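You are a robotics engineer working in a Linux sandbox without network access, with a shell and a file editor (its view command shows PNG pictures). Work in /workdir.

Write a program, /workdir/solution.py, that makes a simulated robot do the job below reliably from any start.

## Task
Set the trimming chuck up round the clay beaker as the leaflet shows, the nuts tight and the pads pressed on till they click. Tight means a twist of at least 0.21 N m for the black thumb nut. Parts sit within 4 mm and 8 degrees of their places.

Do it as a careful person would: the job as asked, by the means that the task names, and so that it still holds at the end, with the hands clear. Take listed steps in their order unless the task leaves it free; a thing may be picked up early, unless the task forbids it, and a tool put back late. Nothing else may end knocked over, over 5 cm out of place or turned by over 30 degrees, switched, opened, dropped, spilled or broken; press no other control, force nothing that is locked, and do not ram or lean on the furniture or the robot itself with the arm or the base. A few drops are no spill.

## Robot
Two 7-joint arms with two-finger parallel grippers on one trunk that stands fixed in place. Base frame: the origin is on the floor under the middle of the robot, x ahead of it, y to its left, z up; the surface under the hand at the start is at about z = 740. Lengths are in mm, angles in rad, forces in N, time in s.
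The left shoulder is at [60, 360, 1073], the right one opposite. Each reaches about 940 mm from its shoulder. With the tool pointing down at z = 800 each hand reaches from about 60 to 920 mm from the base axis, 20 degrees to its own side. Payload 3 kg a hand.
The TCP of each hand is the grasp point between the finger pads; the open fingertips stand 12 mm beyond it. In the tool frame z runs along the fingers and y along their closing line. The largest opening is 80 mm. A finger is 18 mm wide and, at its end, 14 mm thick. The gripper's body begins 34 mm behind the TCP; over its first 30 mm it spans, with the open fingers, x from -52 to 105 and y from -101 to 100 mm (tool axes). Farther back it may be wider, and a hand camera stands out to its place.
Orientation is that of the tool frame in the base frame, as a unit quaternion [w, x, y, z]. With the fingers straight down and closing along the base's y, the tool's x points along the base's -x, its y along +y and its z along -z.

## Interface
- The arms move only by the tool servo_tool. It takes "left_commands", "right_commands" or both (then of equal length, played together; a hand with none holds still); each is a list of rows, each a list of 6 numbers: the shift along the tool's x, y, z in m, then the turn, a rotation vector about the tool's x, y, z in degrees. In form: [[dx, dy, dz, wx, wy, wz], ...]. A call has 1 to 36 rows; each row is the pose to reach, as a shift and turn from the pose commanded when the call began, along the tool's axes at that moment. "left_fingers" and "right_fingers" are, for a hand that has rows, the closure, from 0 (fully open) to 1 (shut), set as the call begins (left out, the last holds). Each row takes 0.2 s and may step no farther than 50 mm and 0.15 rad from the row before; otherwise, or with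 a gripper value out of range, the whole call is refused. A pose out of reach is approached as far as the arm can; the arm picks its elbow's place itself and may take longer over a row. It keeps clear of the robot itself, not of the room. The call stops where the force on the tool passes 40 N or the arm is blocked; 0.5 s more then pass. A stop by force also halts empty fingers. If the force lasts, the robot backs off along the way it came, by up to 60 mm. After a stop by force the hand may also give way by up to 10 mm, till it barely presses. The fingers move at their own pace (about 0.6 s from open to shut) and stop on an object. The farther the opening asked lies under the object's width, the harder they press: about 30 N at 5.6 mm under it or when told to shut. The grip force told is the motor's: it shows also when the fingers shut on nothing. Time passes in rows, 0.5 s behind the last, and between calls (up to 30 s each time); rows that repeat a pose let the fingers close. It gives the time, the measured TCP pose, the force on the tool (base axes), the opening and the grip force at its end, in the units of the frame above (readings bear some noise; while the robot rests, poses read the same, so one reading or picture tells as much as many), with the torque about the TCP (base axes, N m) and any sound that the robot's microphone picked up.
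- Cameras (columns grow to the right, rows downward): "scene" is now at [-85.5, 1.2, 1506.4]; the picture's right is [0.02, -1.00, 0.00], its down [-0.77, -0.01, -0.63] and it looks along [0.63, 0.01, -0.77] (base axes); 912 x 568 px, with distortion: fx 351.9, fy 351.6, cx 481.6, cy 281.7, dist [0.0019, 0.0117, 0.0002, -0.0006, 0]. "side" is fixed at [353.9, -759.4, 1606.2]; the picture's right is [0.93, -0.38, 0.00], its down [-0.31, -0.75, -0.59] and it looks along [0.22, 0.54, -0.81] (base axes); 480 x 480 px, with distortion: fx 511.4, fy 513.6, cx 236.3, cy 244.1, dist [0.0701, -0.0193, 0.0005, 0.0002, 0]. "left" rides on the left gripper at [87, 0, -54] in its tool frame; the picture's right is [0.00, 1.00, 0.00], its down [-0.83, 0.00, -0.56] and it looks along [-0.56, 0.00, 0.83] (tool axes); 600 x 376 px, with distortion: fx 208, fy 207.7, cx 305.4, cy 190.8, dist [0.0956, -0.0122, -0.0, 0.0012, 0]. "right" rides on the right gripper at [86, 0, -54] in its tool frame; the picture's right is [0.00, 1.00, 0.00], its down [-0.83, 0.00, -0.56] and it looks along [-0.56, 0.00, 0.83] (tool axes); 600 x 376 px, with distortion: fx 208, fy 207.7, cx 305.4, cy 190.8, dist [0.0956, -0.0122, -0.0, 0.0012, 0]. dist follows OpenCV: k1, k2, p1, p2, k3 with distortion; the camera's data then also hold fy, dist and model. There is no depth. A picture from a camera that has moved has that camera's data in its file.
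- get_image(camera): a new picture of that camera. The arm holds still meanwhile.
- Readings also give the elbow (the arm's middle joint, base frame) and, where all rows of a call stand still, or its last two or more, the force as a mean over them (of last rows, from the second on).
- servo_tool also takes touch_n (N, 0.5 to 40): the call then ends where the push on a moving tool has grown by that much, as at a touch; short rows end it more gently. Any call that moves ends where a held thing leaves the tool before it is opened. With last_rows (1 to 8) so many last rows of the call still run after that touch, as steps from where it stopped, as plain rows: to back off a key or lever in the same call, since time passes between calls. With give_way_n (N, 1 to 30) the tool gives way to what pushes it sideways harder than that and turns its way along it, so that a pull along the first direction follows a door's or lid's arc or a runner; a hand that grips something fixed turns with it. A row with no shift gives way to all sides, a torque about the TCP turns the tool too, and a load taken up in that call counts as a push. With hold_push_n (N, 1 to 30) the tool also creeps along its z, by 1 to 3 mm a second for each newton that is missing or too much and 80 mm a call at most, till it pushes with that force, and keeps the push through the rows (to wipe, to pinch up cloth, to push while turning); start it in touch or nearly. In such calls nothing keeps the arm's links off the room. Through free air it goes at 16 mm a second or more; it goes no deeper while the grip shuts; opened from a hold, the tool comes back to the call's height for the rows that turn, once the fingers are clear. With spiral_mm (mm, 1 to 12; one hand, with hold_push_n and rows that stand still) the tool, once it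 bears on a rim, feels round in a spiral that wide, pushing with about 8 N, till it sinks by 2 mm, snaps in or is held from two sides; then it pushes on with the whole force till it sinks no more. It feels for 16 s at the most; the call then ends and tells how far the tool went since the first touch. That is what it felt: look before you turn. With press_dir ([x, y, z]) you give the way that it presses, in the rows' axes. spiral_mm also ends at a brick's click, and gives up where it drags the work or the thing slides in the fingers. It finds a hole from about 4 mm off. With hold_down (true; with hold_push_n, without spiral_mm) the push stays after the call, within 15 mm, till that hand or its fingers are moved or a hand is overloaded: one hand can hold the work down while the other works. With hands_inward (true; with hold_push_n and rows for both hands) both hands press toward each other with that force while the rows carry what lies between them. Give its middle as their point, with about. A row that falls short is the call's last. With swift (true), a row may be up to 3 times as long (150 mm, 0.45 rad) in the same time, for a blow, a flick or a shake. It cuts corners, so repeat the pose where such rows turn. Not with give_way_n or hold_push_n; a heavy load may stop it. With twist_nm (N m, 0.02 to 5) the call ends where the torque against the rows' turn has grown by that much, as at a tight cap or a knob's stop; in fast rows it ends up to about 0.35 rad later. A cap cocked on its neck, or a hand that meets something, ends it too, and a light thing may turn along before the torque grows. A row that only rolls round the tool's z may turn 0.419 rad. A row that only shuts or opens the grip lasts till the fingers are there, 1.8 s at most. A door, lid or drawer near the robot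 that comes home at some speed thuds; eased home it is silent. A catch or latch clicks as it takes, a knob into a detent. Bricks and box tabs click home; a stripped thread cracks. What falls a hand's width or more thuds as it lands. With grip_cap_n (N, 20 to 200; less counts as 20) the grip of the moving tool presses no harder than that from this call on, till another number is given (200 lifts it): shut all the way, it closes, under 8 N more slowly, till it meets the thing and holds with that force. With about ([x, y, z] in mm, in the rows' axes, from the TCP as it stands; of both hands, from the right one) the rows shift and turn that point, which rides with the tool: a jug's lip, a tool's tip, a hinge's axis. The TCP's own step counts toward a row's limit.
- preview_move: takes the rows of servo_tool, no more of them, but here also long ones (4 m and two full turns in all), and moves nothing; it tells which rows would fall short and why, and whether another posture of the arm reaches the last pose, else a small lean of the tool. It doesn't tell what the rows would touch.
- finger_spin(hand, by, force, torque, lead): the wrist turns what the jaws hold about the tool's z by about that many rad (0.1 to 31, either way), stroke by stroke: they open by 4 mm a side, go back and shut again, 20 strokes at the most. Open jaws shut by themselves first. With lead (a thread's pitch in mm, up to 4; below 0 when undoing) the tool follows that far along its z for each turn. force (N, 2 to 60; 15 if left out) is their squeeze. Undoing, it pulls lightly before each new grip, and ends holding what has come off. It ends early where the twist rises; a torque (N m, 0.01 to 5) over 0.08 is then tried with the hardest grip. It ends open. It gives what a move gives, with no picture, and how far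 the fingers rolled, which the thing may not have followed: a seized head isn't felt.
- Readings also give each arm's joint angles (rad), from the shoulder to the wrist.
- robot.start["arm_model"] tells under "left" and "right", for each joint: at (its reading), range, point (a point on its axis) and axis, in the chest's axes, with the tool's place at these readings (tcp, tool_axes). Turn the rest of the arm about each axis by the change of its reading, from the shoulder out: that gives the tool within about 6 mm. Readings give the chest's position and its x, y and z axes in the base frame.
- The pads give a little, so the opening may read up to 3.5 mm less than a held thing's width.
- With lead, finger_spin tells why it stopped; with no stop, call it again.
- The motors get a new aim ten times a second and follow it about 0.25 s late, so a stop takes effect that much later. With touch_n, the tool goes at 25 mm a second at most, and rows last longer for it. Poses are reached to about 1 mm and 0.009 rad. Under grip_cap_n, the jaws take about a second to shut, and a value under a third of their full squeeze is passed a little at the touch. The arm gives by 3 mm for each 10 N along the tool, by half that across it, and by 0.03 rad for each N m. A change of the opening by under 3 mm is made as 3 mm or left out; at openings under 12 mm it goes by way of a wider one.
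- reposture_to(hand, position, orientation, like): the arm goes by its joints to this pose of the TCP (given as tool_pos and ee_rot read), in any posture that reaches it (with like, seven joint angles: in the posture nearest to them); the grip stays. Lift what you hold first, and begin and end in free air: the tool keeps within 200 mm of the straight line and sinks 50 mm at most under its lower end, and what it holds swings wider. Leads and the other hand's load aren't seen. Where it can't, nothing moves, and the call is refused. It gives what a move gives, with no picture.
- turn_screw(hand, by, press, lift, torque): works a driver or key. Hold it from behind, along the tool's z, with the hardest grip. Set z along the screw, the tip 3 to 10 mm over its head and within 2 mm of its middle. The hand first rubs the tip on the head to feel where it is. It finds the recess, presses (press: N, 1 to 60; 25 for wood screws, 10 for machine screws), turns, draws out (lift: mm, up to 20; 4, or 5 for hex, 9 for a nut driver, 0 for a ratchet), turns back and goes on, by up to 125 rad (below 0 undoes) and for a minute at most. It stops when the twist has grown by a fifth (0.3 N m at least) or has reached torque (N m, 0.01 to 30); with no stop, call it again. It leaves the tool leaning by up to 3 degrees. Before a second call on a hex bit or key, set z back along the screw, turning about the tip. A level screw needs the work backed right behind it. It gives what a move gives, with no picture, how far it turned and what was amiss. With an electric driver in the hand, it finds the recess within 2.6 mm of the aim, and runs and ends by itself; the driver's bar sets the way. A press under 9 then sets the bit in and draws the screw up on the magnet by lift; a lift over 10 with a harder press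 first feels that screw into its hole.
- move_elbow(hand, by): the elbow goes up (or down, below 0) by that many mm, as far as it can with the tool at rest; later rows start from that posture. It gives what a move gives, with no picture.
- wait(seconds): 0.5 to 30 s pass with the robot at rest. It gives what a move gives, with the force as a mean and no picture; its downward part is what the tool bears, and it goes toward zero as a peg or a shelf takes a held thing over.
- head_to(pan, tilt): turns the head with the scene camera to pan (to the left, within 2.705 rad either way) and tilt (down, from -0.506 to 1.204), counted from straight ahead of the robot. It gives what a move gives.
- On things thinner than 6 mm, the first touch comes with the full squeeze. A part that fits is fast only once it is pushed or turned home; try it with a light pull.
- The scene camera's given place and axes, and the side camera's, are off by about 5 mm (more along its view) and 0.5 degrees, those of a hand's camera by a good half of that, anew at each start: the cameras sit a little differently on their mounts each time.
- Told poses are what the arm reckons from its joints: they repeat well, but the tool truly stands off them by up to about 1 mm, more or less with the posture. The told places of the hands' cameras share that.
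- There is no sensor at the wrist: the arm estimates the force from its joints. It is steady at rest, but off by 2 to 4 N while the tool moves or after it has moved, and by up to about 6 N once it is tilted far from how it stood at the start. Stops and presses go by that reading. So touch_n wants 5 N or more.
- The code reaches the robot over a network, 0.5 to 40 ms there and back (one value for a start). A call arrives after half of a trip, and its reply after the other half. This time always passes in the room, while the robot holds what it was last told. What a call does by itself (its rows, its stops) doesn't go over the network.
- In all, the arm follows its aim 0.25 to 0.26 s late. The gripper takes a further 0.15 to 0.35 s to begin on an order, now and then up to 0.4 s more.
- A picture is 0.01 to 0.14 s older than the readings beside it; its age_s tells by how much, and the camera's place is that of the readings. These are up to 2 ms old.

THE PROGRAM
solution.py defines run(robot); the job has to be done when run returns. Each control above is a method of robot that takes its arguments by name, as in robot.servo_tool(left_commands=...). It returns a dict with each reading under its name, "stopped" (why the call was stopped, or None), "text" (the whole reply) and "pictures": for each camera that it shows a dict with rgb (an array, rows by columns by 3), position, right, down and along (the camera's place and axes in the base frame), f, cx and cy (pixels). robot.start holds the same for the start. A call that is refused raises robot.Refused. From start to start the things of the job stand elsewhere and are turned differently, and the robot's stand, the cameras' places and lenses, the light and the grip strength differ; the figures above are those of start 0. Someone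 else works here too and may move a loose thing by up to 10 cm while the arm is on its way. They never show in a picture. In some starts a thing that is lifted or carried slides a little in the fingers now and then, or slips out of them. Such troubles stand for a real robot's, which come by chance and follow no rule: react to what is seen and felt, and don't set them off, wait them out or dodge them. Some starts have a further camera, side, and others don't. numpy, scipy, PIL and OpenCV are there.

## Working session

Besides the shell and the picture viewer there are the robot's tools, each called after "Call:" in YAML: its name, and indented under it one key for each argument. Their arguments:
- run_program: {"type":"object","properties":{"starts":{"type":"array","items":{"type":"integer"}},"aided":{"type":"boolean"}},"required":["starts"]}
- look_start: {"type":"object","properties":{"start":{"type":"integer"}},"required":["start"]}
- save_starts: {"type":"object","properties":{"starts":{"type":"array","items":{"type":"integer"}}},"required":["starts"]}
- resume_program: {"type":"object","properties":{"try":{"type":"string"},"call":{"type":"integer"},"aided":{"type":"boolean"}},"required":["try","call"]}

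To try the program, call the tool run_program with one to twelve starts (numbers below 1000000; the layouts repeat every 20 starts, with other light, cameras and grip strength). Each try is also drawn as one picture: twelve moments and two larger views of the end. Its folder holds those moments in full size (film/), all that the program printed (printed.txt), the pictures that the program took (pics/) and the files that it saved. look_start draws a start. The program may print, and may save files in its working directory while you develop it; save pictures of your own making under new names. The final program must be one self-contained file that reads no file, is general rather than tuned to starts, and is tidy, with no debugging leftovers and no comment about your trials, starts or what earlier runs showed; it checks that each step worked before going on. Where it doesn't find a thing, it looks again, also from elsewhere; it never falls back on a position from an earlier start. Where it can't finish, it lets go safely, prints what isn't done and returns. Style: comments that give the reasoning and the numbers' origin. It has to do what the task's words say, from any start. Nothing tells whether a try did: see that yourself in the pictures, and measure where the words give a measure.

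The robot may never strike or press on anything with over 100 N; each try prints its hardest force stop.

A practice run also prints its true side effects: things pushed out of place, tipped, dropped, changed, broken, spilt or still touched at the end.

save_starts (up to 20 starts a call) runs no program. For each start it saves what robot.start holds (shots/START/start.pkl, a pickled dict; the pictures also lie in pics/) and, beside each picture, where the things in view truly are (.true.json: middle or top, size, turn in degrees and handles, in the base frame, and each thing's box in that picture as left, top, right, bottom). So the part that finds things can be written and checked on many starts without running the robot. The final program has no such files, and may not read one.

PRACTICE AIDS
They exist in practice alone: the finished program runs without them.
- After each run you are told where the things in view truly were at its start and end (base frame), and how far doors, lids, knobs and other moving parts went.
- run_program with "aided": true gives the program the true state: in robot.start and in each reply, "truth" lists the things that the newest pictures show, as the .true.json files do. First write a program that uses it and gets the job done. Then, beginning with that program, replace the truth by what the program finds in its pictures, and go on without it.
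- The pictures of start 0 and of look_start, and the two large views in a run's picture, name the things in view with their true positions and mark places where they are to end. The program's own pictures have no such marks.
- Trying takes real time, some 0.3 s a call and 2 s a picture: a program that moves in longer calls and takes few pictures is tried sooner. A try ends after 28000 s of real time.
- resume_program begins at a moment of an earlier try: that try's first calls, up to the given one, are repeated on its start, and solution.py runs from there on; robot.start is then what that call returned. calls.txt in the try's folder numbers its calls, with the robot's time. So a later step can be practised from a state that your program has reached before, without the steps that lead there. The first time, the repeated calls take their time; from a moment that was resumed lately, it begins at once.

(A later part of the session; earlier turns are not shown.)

View /workdir/tmp/a.png

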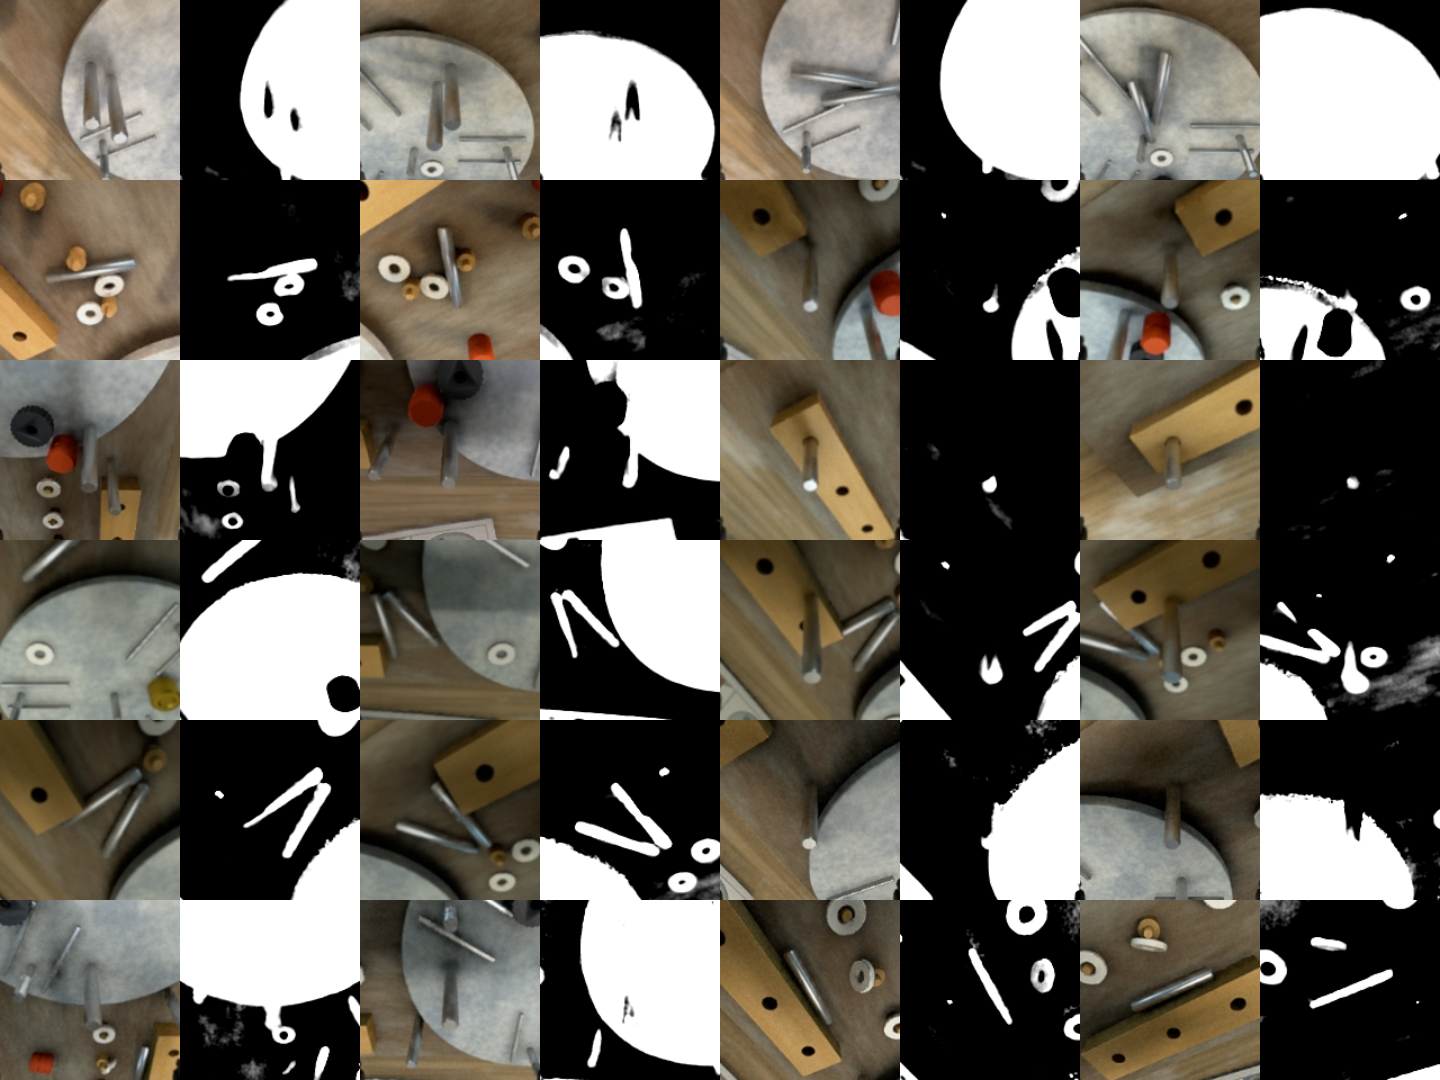

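```bash
cd /workdir && ls && wc -l src/*.py && ls runs | tail -30
```

```text
ba.py
build.py
col.py
collect.py
crops.py
data
dbg.py
dev.py
exp1.py
exp2.py
exp3.py
fit0.py
keep
lib0.py
meas.py
mont.py
pics
rep.py
runs
shim.py
shots
shp.py
solution.py
src
start0
t_cache.py
t_find.py
t_plan.py
t_plate.py
tmp
vw.py
  254 src/10_geometry.py
  119 src/20_parts.py
  247 src/30_vision.py
  177 src/40_arm.py
  274 src/50_finding.py
  254 src/60_planning.py
  139 src/70_looking.py
  347 src/80_job.py
 1811 total
015_start0
015_start1
015_start12
015_start13
015_start17
015_start19
015_start6
015_start7
016_start6
017_start6
018_start22
018_start23
018_start24
018_start25
018_start26
018_start28
018_start29
018_start30
018_start31
018_start35
018_start36
018_start38
019_start23
020_start23
021_start23
022_start23
023_start23
023_start28
023_start29
023_start38
```

```bash
cd /workdir && cat src/10_geometry.py src/20_parts.py src/30_vision.py
```

```text
import collections
import functools
import itertools

import cv2
import numpy as np
from scipy import linalg, ndimage, spatial, stats
from scipy.spatial.transform import Rotation

# ----------------------------------------------------------------------------
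# Geometry. Lengths are in mm, angles in degrees; a pose is a 4 x 4 matrix.
# ----------------------------------------------------------------------------

X, Y, Z = np.eye(3)


def unit(v):
    return v / np.maximum(np.linalg.norm(v, axis=-1, keepdims=True), 1e-9)


def turn(axis, degrees=1.0):
    """Rotation matrix about the axis by its length times the angle."""
    return Rotation.from_rotvec(np.radians(degrees) * np.asarray(axis, float)).as_matrix()


def turn_vector(matrix):
    return np.degrees(Rotation.from_matrix(matrix).as_rotvec())


def angle(a, b):
    return np.degrees(np.arccos(np.clip(np.sum(unit(a) * unit(b), -1), -1, 1)))


def heading(v):
    return np.degrees(np.arctan2(v[..., 1], v[..., 0]))


def swing(a, b):
    """The shortest rotation that takes direction a to direction b."""
    axis = np.cross(a, b)
    if np.linalg.norm(axis) < 1e-6:
        axis = np.cross(a, X if abs(a[0]) < 0.9 else Y)
    return turn(unit(axis), angle(a, b))


def pose(position=(0, 0, 0), rotation=np.eye(3)):
    result = np.eye(4)
    result[:3, :3], result[:3, 3] = rotation, position
    return result


def shifted(frame, by):
    return pose(frame[:3, 3] + by, frame[:3, :3])


def inverse(frame):
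    return pose(-frame[:3, 3] @ frame[:3, :3], frame[:3, :3].T)


def to_world(frame, points):
    return np.asarray(points) @ frame[:3, :3].T + frame[:3, 3]


def to_local(frame, points):
    return (np.asarray(points) - frame[:3, 3]) @ frame[:3, :3]


def steps(start, end, spacing):
    """Points in the middles of equal pieces of a line."""
    start, end = np.asarray(start, float), np.asarray(end, float)
    count = max(1, int(round(np.linalg.norm(end - start) / spacing + 0.03)))
    return start + (np.arange(count)[:, None] + 0.5) / count * (end - start)


# An edge is kept as samples: point, tangent, the normals of its two faces, and its kind.
# A smooth edge shows only where it is the outline, a crease also where both faces are seen.
SMOOTH, CREASE = 0, 1


def edge_samples(points, tangent, first, second, kind):
    columns = [np.broadcast_to(c, points.shape) for c in (points, tangent, first, second)]
    return np.column_stack(columns + [np.full(len(points), kind)])


class Lathe:
    """A solid of revolution; its outline is a list of (radius, height), counter-clockwise."""

    GRID, MARGIN = 0.25, 12.0

    def __init__(self, outline, at=(0, 0, 0)):
        self.outline, self.at = np.array(outline, float), np.array(at, float)
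        radius, heights = self.outline[:, 0].max(), self.outline[:, 1]
        self.low = self.at + (-radius, -radius, heights.min())
        self.high = self.at + (radius, radius, heights.max())
        self.table = None

    def edges(self, spacing, facets):
        start, end = self.outline, np.roll(self.outline, -1, 0)
        normals = unit((end - start)[:, ::-1] * (1, -1))

        def ring(rz, phi):
            return np.stack([rz[0] * np.cos(phi), rz[0] * np.sin(phi), rz[1] + 0 * phi], -1)

        found = []
        for i, corner in enumerate(start):
            if corner[0] > 0:
                count = max(12, int(round(2 * np.pi * corner[0] / spacing)))
                phi = np.arange(count) * 2 * np.pi / count
                kind = CREASE if angle(normals[i - 1], normals[i]) > 25 else SMOOTH
                found.append(edge_samples(self.at + ring(corner, phi), ring((1, 0), phi + np.pi / 2),
                                          ring(normals[i - 1], phi), ring(normals[i], phi), kind))
            if normals[i, 0] > 0.3:
                half = np.pi / facets
                phi = np.arange(facets) * 2 * half
                for rz in steps(corner, end[i], spacing):
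                    found.append(edge_samples(self.at + ring(rz, phi), ring(unit(end[i] - corner), phi),
                                              ring(normals[i], phi - half), ring(normals[i], phi + half), SMOOTH))
        return np.vstack(found)

    def distance(self, points):
        """Signed distance, looked up in a table over radius and height."""
        origin = np.array([0, self.outline[:, 1].min() - self.MARGIN])
        if self.table is None:
            corners = (self.outline - origin) / self.GRID
            inside = np.zeros((corners.max(0) + self.MARGIN / self.GRID).astype(int)[::-1], np.uint8)
            cv2.fillPoly(inside, [np.round(corners).astype(np.int32)], 1)
            self.table = self.GRID * (ndimage.distance_transform_edt(1 - inside)
                                      - np.maximum(ndimage.distance_transform_edt(inside) - 1, 0))
        p = points - self.at
        cell = np.stack([p[..., 2] - origin[1], np.hypot(p[..., 0], p[..., 1])], -1) / self.GRID
        held = np.clip(np.round(cell), 0, np.array(self.table.shape) - 1)
        index = held.astype(int)
        return np.where(np.abs(cell - held).max(-1) > 1,
                        self.MARGIN + self.GRID * np.linalg.norm(cell - held, axis=-1),
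                        self.table[index[..., 0], index[..., 1]])


class Block:
    """A box between two corners, in a frame of its own. Bores (x, radius) run along its z."""

    def __init__(self, low, high, frame=np.eye(4), bores=()):
        low, high = np.minimum(low, high), np.maximum(low, high)
        self.half, self.frame, self.bores = (high - low) / 2, frame @ pose((low + high) / 2), bores
        self.bore_origin = -(low + high) / 2 * X
        corners = to_world(self.frame, self.half * list(itertools.product((-1, 1), repeat=3)))
        self.low, self.high = corners.min(0), corners.max(0)

    def edges(self, spacing, facets):
        found = []
        for along, a, b in ((X, Y, Z), (Y, Z, X), (Z, X, Y)):
            for first, second in itertools.product((a, -a), (b, -b)):
                middle, reach = (first + second) * self.half, along * self.half
                found.append(edge_samples(steps(middle - reach, middle + reach, spacing), along, first, second, CREASE))
        for (x, radius), face in itertools.product(self.bores, (Z, -Z)):
            phi = np.arange(facets // 2) * 4 * np.pi / facets
            out = np.column_stack([np.cos(phi), np.sin(phi), 0 * phi])
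            rim = self.bore_origin + x * X + radius * out + face * self.half
            found.append(edge_samples(rim, np.cross(Z, out), face, face, CREASE))
        found = np.vstack(found)
        found[:, :12] = (found[:, :12].reshape(-1, 3) @ self.frame[:3, :3].T).reshape(-1, 12)
        found[:, :3] += self.frame[:3, 3]
        return found

    def distance(self, points):
        p = to_local(self.frame, points)
        over = np.abs(p) - self.half
        result = np.linalg.norm(np.maximum(over, 0), axis=-1) + np.minimum(over.max(-1), 0)
        for x, radius in self.bores:
            result = np.maximum(result, radius - np.hypot(p[..., 0] - self.bore_origin[0] - x, p[..., 1]))
        return result

    def skin(self, spacing):
        """Points all over the surface."""
        axes = [np.linspace(-h, h, int(np.ceil(2 * h / spacing)) + 1) for h in self.half]
        points = np.stack(np.meshgrid(*axes), -1).reshape(-1, 3)
        return to_world(self.frame, points[(np.abs(points) > self.half - 1e-6).any(1)])


class Squashed:
    """A solid, narrowed along a direction to a share of its width."""

    def __init__(self, solid, direction, share):
        self.solid, self.low, self.high = solid, solid.low, solid.high
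        self.matrix = np.eye(3) - (1 - share) * np.outer(direction, direction)

    def edges(self, spacing, facets):
        found = self.solid.edges(spacing, facets)
        return np.column_stack([found[:, :3] @ self.matrix, found[:, 3:]])

    def distance(self, points):
        return self.solid.distance(points @ np.linalg.inv(self.matrix))


class Heap:
    """Something crumpled, known only by the cells of a level grid that it covers. It rises from its border."""

    def __init__(self, grid, covered, slope):
        self.low, self.cell = grid[0, 0], grid[1, 0, 0] - grid[0, 0, 0]
        self.heights = slope * self.cell * ndimage.distance_transform_edt(covered)
        self.high = grid[-1, -1] + self.heights.max() * Z

    def distance(self, points):
        p = points - self.low
        i, j = (np.clip(np.round(p[..., k] / self.cell), 0, self.heights.shape[k] - 1).astype(int) for k in (0, 1))
        return np.where(self.heights[i, j] > 0, p[..., 2] - self.heights[i, j], np.inf)


class Shape:
    """A union of solids, with samples of its edges for fitting it to pictures."""

    def __init__(self, *solids, spacing=1.5):
        self.solids, self.spacing = solids, spacing
        self.low, self.high = np.min([s.low for s in solids], 0), np.max([s.high for s in solids], 0)
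        self.middle, self.radius = (self.low + self.high) / 2, np.linalg.norm(self.high - self.low) / 2
        self.sampled = {}

    def edges(self, coarse=False):
        if coarse not in self.sampled:
            spacing, facets = (2 * self.spacing, 24) if coarse else (self.spacing, 60)
            self.sampled[coarse] = np.vstack([s.edges(spacing, facets) for s in self.solids])
        return self.sampled[coarse]

    def hulls(self):
        """For each solid, the points that span it."""
        clouds = [solid.edges(self.spacing, 12)[:, :3] for solid in self.solids]
        return [cloud[spatial.ConvexHull(cloud).vertices] for cloud in clouds]

    def distance(self, points):
        return np.min([s.distance(points) for s in self.solids], 0)


class Body:
    """A shape somewhere in the room."""

    def __init__(self, shape, frame, kind=None):
        self.shape, self.frame, self.kind = shape, frame, kind

    @property
    def middle(self):
        return to_world(self.frame, self.shape.middle)

    @property
    def axis(self):
        return self.frame[:3, 2]

    def distance(self, points, within=np.inf):
        """Signed distance of the points; those clearly farther off than `within` get that value."""
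        local = to_local(self.frame, points)
        near = ((local > self.shape.low - within) & (local < self.shape.high + within)).all(-1)
        result = np.full(local.shape[:-1], float(within))
        if near.any():
            result[near] = np.minimum(self.shape.distance(local[near]), within)
        return result


# ----------------------------------------------------------------------------
# The kit and the gripper, as measured in pictures.
# A part's origin is the middle of its foot, and its z points up once it is set up.
# ----------------------------------------------------------------------------

TABLE_TOP, BOARD_TOP, PLATE_TOP = 740.0, 752.0, 780.7
SEAT = 1.3  # parts come to rest this far above the plate's top as the cameras see it
STUD_CIRCLE, STUD_HEIGHT, PIN_HEIGHT = 94.3, 44.5, 30.2
JAW_STUD_HOLE, JAW_POST_HOLE = 22.5, -29.1
STATIONS = [pose(rotation=turn(Z, degrees)) for degrees in (0, 120, 240)]


def lathe(*outline):
    return Shape(Lathe(outline))


def rod(radius, height, at=(0, 0, 0)):
    return Lathe([(0, 0), (radius, 0), (radius, height - 1), (radius - 1, height), (0, height)], at)


PLATE = Shape(Lathe([(0, -11.4), (120, -11.4), (120, 0), (0, 0)]), rod(4, PIN_HEIGHT),
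              *[rod(3.9, STUD_HEIGHT, to_world(station, STUD_CIRCLE * X)) for station in STATIONS],
              *[Block((45.9, side * 15.4, 0), (109.6, side * 18, 5), station) for station in STATIONS for side in (1, -1)],
              spacing=3)


def ramp(value, low, high):
    return np.clip((value - low) / (high - low), 0, 1)


# How well a pixel fits a colour, from 0 to 1. Red and yellow are log ratios of red to green and of green
# to blue, with the plate as white (the bench's wood has about 0.17 and 0.22); light is the log ratio to the wood.
COLOURS = {
    'blue': lambda red, yellow, light: ramp(-yellow, 0.1, 0.3) * ramp(-red, 0, 0.15),
    'red': lambda red, yellow, light: ramp(red, 0.5, 0.7),
    'orange': lambda red, yellow, light: ramp(red, 0.35, 0.5),
    'brass': lambda red, yellow, light: ramp(yellow - red, 0.45, 0.7),
    'tan': lambda red, yellow, light: (ramp(red + yellow, 0.55, 0.72) * ramp(-red, -0.7, -0.55)
                                       * ramp(red - yellow, -0.9, -0.7)),
    'grey': lambda red, yellow, light: ramp(-red - yellow, -0.27, -0.15) * ramp(yellow, -0.25, -0.12),
    'black': lambda red, yellow, light: COLOURS['grey'](red, yellow, light) * ramp(-light, -0.1, 0.2),
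    'white': lambda red, yellow, light: np.maximum(ramp(-red - yellow, -0.42, -0.25) * ramp(light, 0.15, 0.4),
                                                   COLOURS['grey'](red, yellow, light) * ramp(light, -0.5, -0.2)),
}


class Kind:
    """A kind of part. The fingers hold it by a band of heights, where it is widest, with the TCP at one of `grips`."""

    def __init__(self, name, count, colour, shape, width, band, grips, reversible=False):
        self.name, self.count, self.colour, self.shape = name, count, colour, shape
        self.width, self.band, self.grips, self.reversible = width, band, grips, reversible


MAT = Kind('cork mat', 1, 'tan', lathe((4.6, 0), (28.8, 0), (28.8, 11), (4.6, 11)),
           width=58, band=(0, 12), grips=(14,), reversible=True)
CONE = Kind('cone', 1, 'tan', lathe((4.5, 0), (22.5, 0), (22.5, 12), (15.5, 36.8), (4.5, 36.8)),
            width=45, band=(0, 13), grips=(15,))
JAW = Kind('jaw', 3, 'blue',
           Shape(Block((-40.5, -14, 0), (40.5, 14, 17.6), bores=((JAW_POST_HOLE, 5.3), (JAW_STUD_HOLE, 4.6)))),
           width=28, band=(0, 18), grips=(18.5,), reversible=True)
WASHER = Kind('washer', 3, 'white', lathe((5.1, 0), (12, 0), (12, 3.4), (5.1, 3.4)),
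              width=24, band=(0, 4), grips=(10.5, 8), reversible=True)
NUT = Kind('thumb nut', 3, 'black', lathe((3.9, 0), (8.5, 0), (8.5, 5.8), (14.7, 5.8), (14.7, 16.7), (3.9, 16.7)),
           width=29, band=(6, 17), grips=(15,))
POST = Kind('post', 3, 'grey', lathe((0, 0), (3.8, 0), (4.85, 1.2), (4.85, 68.8), (3.8, 70), (0, 70)),
            width=10, band=(1, 69), grips=(58,), reversible=True)
PAD = Kind('pad', 3, 'red',
           lathe((5.5, 0), (10, 0), (11.45, 0.8), (11.45, 21.9), (9.3, 26.1), (0, 26.1), (0, 16), (5.5, 16)),
           width=23, band=(1, 22), grips=(16, 22))
BEAKER = Kind('beaker', 1, 'grey',
              lathe((24.5, 0), (28.8, 0), (28.8, 76), (22, 88), (16.3, 88), (16.3, 82), (0, 82), (0, 76), (24.5, 72)),
              width=57.5, band=(0, 76), grips=(80, 68))
SPINNER = Kind('spinner', 1, 'brass',
               lathe((0, 0), (14.1, 0), (14.1, 16.3), (12.6, 19.4), (7.9, 19.4), (6.5, 17.4), (0, 17.4)),
               width=28, band=(0, 16), grips=(19,))

# The table and the kit's board, round the plate's middle, with the rack for the posts and the pegs for the washers.
TABLE_LOW, TABLE_HIGH = np.array([-220, -675]), np.array([550, 675])
< truncated lines 336-346 >
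...gers(opening):
    """Both fingers in the tool frame: the pads, and the shanks that splay out behind them."""
    pieces = ((9, 0, 14, -7, 12), (10, 4, 22, -20, -7), (11, 10, 27, -36, -20))
    return Shape(*[Block((-x, side * (opening / 2 + inner), back), (x, side * (opening / 2 + outer), front))
                   for x, inner, outer, back, front in pieces for side in (1, -1)])


# The gripper's body, the box on its back, the camera, its stalk and the wrist's flange.
HAND = Shape(Block((-24, -102, -60), (24, 102, -34)), Block((-31, -102, -113), (31, 102, -60)),
             Block((-52, -17, -84), (-25, 17, -47)),
             Block((-14, -21, -14), (14, 21, 14), pose((95, 0, -67), turn(Y, -34))),
             Block((-40, -12, -8), (30, 12, 8), pose((62, 0, -82), turn(Y, -25))),
             Block((-42, -42, -160), (42, 42, -113)))
HAND_SKIN = np.vstack([block.skin(9) for block in HAND.solids])


@functools.cache
def finger_skin(opening):
    return np.vstack([block.skin(4.7) for block in fingers(opening).solids])


def finger_edges(opening):
    """The lines on the finger pads that the hand's own camera sees clearly, as edge samples."""
    lines = (((8.54, 1.5, 9.72), (8.54, 12, 9.72)), ((-8.54, 3, -5.56), (-8.54, 7, -5.56)),
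             ((8.54, 9.46, -2.5), (8.54, 9.46, 10.5)), ((-7, 8.2, -5.56), (7, 8.2, -5.56)),
             ((8.54, 14.5, -2.5), (8.54, 14.3, 10.5)))
    ends = [(np.array(line) + opening / 2 * Y) * (1, side, 1) for line in lines for side in (1, -1)]
    return np.vstack([edge_samples(np.linspace(a, b, 10), unit(b - a), X, X, CREASE) for a, b in ends])


# ----------------------------------------------------------------------------
# Fitting shapes to pictures
# ----------------------------------------------------------------------------

# Edges are sought in brightness and two colour differences. The latter count more,
# because shadows and wood grain hardly show in them.
EDGE_CHANNELS = np.array([[0.3, 0.5, 0.2], [0.9, -0.9, 0.0], [-0.4, -0.4, 0.8]], np.float32)


def told_camera(picture):
    axes = np.column_stack([picture['right'], picture['down'], picture['along']])
    return pose(picture['position'], Rotation.from_matrix(axes).as_matrix())


def sample(image, uv):
    """The image at sub-pixel places, for any array of places."""
    flat = uv.reshape(-1, 2).astype(np.float32)
    padded = np.resize(flat, (-(-len(flat) // 1024), 1024, 2))
    values = cv2.remap(image, padded, None, cv2.INTER_LINEAR, borderMode=cv2.BORDER_REPLICATE)
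    return values.reshape((-1,) + image.shape[2:])[:len(flat)].reshape(uv.shape[:-1] + image.shape[2:])


def hidden(eye, points, bodies, margin=-0.3):
    """Which points, seen from the eye, lie behind one of the bodies, or come within the margin of doing so."""
    result = np.zeros(len(points), bool)
    length = np.linalg.norm(eye - points, axis=1)
    way = (eye - points) / length[:, None]
    for body in bodies:
        along = np.sum((body.middle - points) * way, 1)
        miss = np.linalg.norm(points + along[:, None] * way - body.middle, axis=1)
        reach = body.shape.radius + max(margin, 0)
        ask = np.flatnonzero((miss < reach) & (along > -reach) & ~result)
        if len(ask):
            first = np.maximum(along[ask] - reach, 1.0 + 2 * max(margin, 0))
            last = np.maximum(np.minimum(along[ask] + reach, length[ask]), first)
            t = np.linspace(first, last, min(int(reach) + 8, 90), axis=1)
            path = points[ask, None] + t[..., None] * way[ask, None]
            result[ask] = body.distance(path, within=max(margin, 0) + 0.1).min(1) < margin
    return result


class View:
    """A picture with its camera; for a hand's camera also the tool's pose and the fingers, which hide things."""

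    def __init__(self, picture, tool=None, mount=None, opening=0.0, white=np.ones(3)):
        self.frame = told_camera(picture) if tool is None else tool @ mount
        self.tool, self.opening, self.white, self.tints = tool, opening, white, {}
        self.screens = [] if tool is None else [Body(fingers(round(opening)), tool)]
        self.focal = np.array([picture['f'], picture.get('fy', picture['f'])])
        self.centre = np.array([picture['cx'], picture['cy']])
        self.lens = np.array(picture.get('dist', np.zeros(5)), float)
        self.rgb = np.asarray(picture['rgb'])
        self.size = np.array(self.rgb.shape[1::-1])
        self.channels = cv2.GaussianBlur(self.rgb.astype(np.float32) @ EDGE_CHANNELS.T, (0, 0), 0.6)

    @property
    def eye(self):
        return self.frame[:3, 3]

    def project(self, points):
        p = to_local(self.frame, points)
        x, y = (p[..., i] / np.maximum(p[..., 2], 1e-3) for i in (0, 1))
        k1, k2, p1, p2, k3 = self.lens
        r2 = np.minimum(x * x + y * y, 4.0)  # the lens's polynomial folds back far outside the picture
        gain = 1 + r2 * (k1 + r2 * (k2 + r2 * k3))
        x, y = np.clip(x, -4, 4), np.clip(y, -4, 4)
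        bent = [x * gain + 2 * p1 * x * y + p2 * (r2 + 2 * x * x), y * gain + 2 * p2 * x * y + p1 * (r2 + 2 * y * y)]
        return np.stack(bent, -1) * self.focal + self.centre

    def on_level(self, height):
        """For each pixel, the point of this level that lies behind it."""
        flat = (np.mgrid[:self.size[0], :self.size[1]].T - self.centre) / self.focal
        flat = cv2.undistortPoints(flat.reshape(-1, 1, 2), np.eye(3), self.lens).reshape(flat.shape)
        rays = flat @ self.frame[:3, :2].T + self.frame[:3, 2]
        return self.eye + rays * (height - self.eye[2]) / np.minimum(rays[..., 2:], -1e-3)

    def likeness(self, colour):
        """A picture of how well each pixel fits the colour."""
        key = colour, tuple(self.white)
        if key not in self.tints:
            logs = np.log(cv2.GaussianBlur(self.rgb.astype(np.float32), (0, 0), 0.8) / self.white + 6)
            red, yellow = logs[..., 0] - logs[..., 1], logs[..., 1] - logs[..., 2]
            wood = (np.abs(red - 0.17) < 0.08) & (np.abs(yellow - 0.22) < 0.13)
            light = logs[..., 1] - np.median(logs[..., 1][wood] if wood.mean() > 0.02 else logs[..., 1])
            self.tints[key] = COLOURS[colour](red, yellow, light).astype(np.float32)
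        return self.tints[key]

    def cover(self, bodies, grown=0):
        """A picture that is 1 where these bodies would be seen."""
        mask = np.zeros(self.size[::-1], np.uint8)
        for body in bodies:
            for points in body.shape.hulls:
                points = to_world(body.frame, points)
                points = points[to_local(self.frame, points)[:, 2] > 5]
                if len(points) > 2:
                    cv2.fillConvexPoly(mask, cv2.convexHull(np.round(8 * self.project(points)).astype(np.int32)), 1, shift=3)
        return cv2.dilate(mask, np.ones((2 * grown + 1,) * 2)) if grown else mask

    def contains(self, uv, margin=3):
        return ((uv > margin) & (uv < self.size - 1 - margin)).all(-1)

    def visible_edges(self, body, others=(), coarse=False):
        """Indices of the body's edge samples that this view shows."""
        edges = body.shape.edges(coarse)
        toward = to_local(body.frame, self.eye) - edges[:, :3]
        first, second = (np.sum(toward * edges[:, i:i + 3], 1) > 0 for i in (6, 9))
        index = np.flatnonzero(np.where(edges[:, 12] == CREASE, first | second, first ^ second))
        points = to_world(body.frame, edges[index, :3])
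        keep = self.contains(self.project(points))
        keep[keep] = ~hidden(self.eye, points[keep], [body])
        keep[keep] = ~hidden(self.eye, points[keep], [*others, *self.screens], margin=0.7)
        return index[keep]

    def edge_marks(self, frame, edges, reach):
        """Looks across each edge sample for the picture's edge, about `reach` pixels either way.

        Gives the sample's place, the pixels that it crosses per mm of motion (a vector),
        the pixels to go, and how clear that edge is, from 0 to 1.
        """
        points = to_world(frame, edges[:, :3])
        uv = self.project(points)
        slopes = np.stack([self.project(points + 0.1 * axis) - uv for axis in (X, Y, Z)], -1) / 0.1
        tangent = unit(np.einsum('nij,nj->ni', slopes, edges[:, 3:6] @ frame[:3, :3].T))
        normal = tangent[:, ::-1] * (1, -1)
        count = int(np.ceil(4 * reach)) + 3
        offsets = np.arange(-count, count + 1) * 0.5
        line = uv[:, None] + offsets[:, None] * normal[:, None]
        profile = sum(sample(self.channels, line + side * tangent[:, None]) for side in (-1, 0, 1)) / 3
        # A step counts relative to the brightness round it, so shaded edges weigh as lit ones do.
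        step = np.linalg.norm(profile[:, 2:] - profile[:, :-2], axis=2) / (profile[..., 0].mean(1)[:, None] + 25)
        peak = (step[:, 1:-1] >= step[:, 2:]) & (step[:, 1:-1] > step[:, :-2])
        merit = peak * np.sqrt(step[:, 1:-1]) * np.exp(-0.5 * (offsets[2:-2] / reach) ** 2)
        best, rows = merit.argmax(1), np.arange(len(points))
        before, top, after = (step[rows, best + i] for i in range(3))
        offset = offsets[best + 2] + 0.25 * np.clip((after - before) / np.maximum(2 * top - before - after, 1e-6), -1, 1)
        clarity = peak[rows, best] * top ** 2 / (top ** 2 + 0.05 ** 2)
        return points, np.einsum('ni,nij->nj', normal, slopes), offset, clarity


def motion_rows(points, gain, origin):
    """Pixels crossed per mm of shift along, and per degree of turn about, the base axes at the origin."""
    return np.column_stack([gain, np.radians(np.cross(points - origin, gain))])


def moved(frame, motion, origin):
    rotation = turn(motion[3:])
    return pose(origin + motion[:3] + rotation @ (frame[:3, 3] - origin), rotation @ frame[:3, :3])


def robust_solve(rows, offsets, clarity, reach, stiffness, strain):
    """Least squares in which stray edges fade out and springs hold the motion near -strain."""
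    motion = np.zeros(rows.shape[1])
    for scale in (1.0, 0.7, 0.5, 0.4):
        # Neighbouring samples err together, so each counts as a measure of only 1.2 pixels' worth.
        weights = clarity / (1 + ((offsets - rows @ motion) / (scale * reach)) ** 2) ** 2 / 1.2 ** 2
        weighted = rows.T * weights
        motion = np.linalg.solve(weighted @ rows + stiffness, weighted @ offsets - stiffness @ strain)
    return motion, weighted @ rows + stiffness


def springs(shift, rotation, axes=np.eye(3)):
    """Stiffness of a belief that is good to so many mm along, and degrees about, these axes."""
    result = np.zeros((6, 6))
    for block, spread in ((slice(0, 3), shift), (slice(3, 6), rotation)):
        result[block, block] = axes / np.broadcast_to(spread, 3) ** 2 @ axes.T
    return result


def strain_of(frame, rest, middle):
    """How far a body has shifted and turned from its pose of rest, at its middle."""
    return np.r_[to_world(frame, middle) - to_world(rest, middle), turn_vector(frame[:3, :3] @ rest[:3, :3].T)]


def fit(body, views, stiffness, others=(), reaches=(3, 2, 1.3, 1), coarse=False, rest=None):
    """The body, moved till its edges lie on those of the pictures. Springs tie it to where it was."""
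    rest = body.frame if rest is None else rest
    body, edges = Body(body.shape, body.frame, body.kind), body.shape.edges(coarse)
    for reach in reaches:
        marks = [view.edge_marks(body.frame, edges[index], reach)
                 for view in views if len(index := view.visible_edges(body, others, coarse))]
        if not marks:
            break
        points, gain, offsets, clarity = (np.concatenate(column) for column in zip(*marks))
        motion, _ = robust_solve(motion_rows(points, gain, body.middle), offsets, clarity, reach, stiffness,
                                 strain_of(body.frame, rest, body.shape.middle))
        body.frame = moved(body.frame, motion, body.middle)
    return body


def agreement(body, views, others=(), coarse=False, slack=0.7):
    """The share of the body's visible edges that the pictures bear out, to about `slack` pixels."""
    edges = body.shape.edges(coarse)
    marks = [view.edge_marks(body.frame, edges[index], 2 * slack)[2:]
             for view in views if len(index := view.visible_edges(body, others, coarse))]
    if not marks:
        return 0.0
    offsets, clarity = (np.concatenate(column) for column in zip(*marks))
    return np.sum(clarity * np.exp(-0.5 * (offsets / slack) ** 2)) / (len(offsets) + 5)


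def calibrate(views, mount, plate):
    """The true mount of a hand camera and the plate's pose, from views of the plate and the fingers.

    The fingers tie the camera to the tool; the plate, seen from several sides, fixes its turn.
    """
    told, first = mount, pose((*plate.frame[:2, 3], PLATE_TOP), turn(Z, heading(plate.frame[:3, 0])))
    stiffness = linalg.block_diag(springs(3, 0.25), springs((8, 8, 0.07), (0.03, 0.03, 3)))
    plate, edges = Body(PLATE, first), PLATE.edges()

    def camera_rows(view, points, gain):
        rows = -motion_rows(points, gain, view.eye)
        return (rows.reshape(-1, 3) @ view.tool[:3, :3]).reshape(-1, 6)

    def finger_match(shift):
        total = 0
        for view in views:
            view.frame = view.tool @ mount
            _, _, offsets, clarity = view.edge_marks(view.tool @ pose(-shift), finger_edges(view.opening), 1.5)
            total += np.sum(clarity * np.exp(-0.5 * (offsets / 1.2) ** 2))
        return total

    for stage, reach in enumerate((9, 7, 5, 4, 3, 2, 2, 1.5, 1.2, 1, 1)):
        if stage == 5:
            # The fingers' lines lie close together, so first try shifts across the line of sight.
            trials = [mount[:3, :3] @ (a, b, 0) for a in np.arange(-4, 4.1) for b in np.arange(-6, 6.1)]
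            mount = shifted(mount, max(trials, key=finger_match))
        rows, offsets, clarity = [], [], []
        for view in views:
            view.frame = view.tool @ mount
            points, gain, offset, clear = view.edge_marks(plate.frame, edges[view.visible_edges(plate)], reach)
            rows.append(np.hstack([camera_rows(view, points, gain), motion_rows(points, gain, plate.frame[:3, 3])]))
            offsets.append(offset)
            clarity.append(clear)
            if stage >= 5:
                points, gain, offset, clear = view.edge_marks(view.tool, finger_edges(view.opening), reach)
                rows.append(np.hstack([camera_rows(view, points, gain), np.zeros((len(points), 6))]))
                offsets.append(offset)
                clarity.append(3 * clear)
        strain = np.r_[strain_of(mount, told, np.zeros(3)), strain_of(plate.frame, first, np.zeros(3))]
        motion, _ = robust_solve(np.vstack(rows), np.concatenate(offsets), np.concatenate(clarity), reach, stiffness, strain)
        mount = moved(mount, motion[:6], mount[:3, 3])
        plate.frame = moved(plate.frame, motion[6:], plate.frame[:3, 3])
    for view in views:
        view.frame = view.tool @ mount
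    return mount, plate
```

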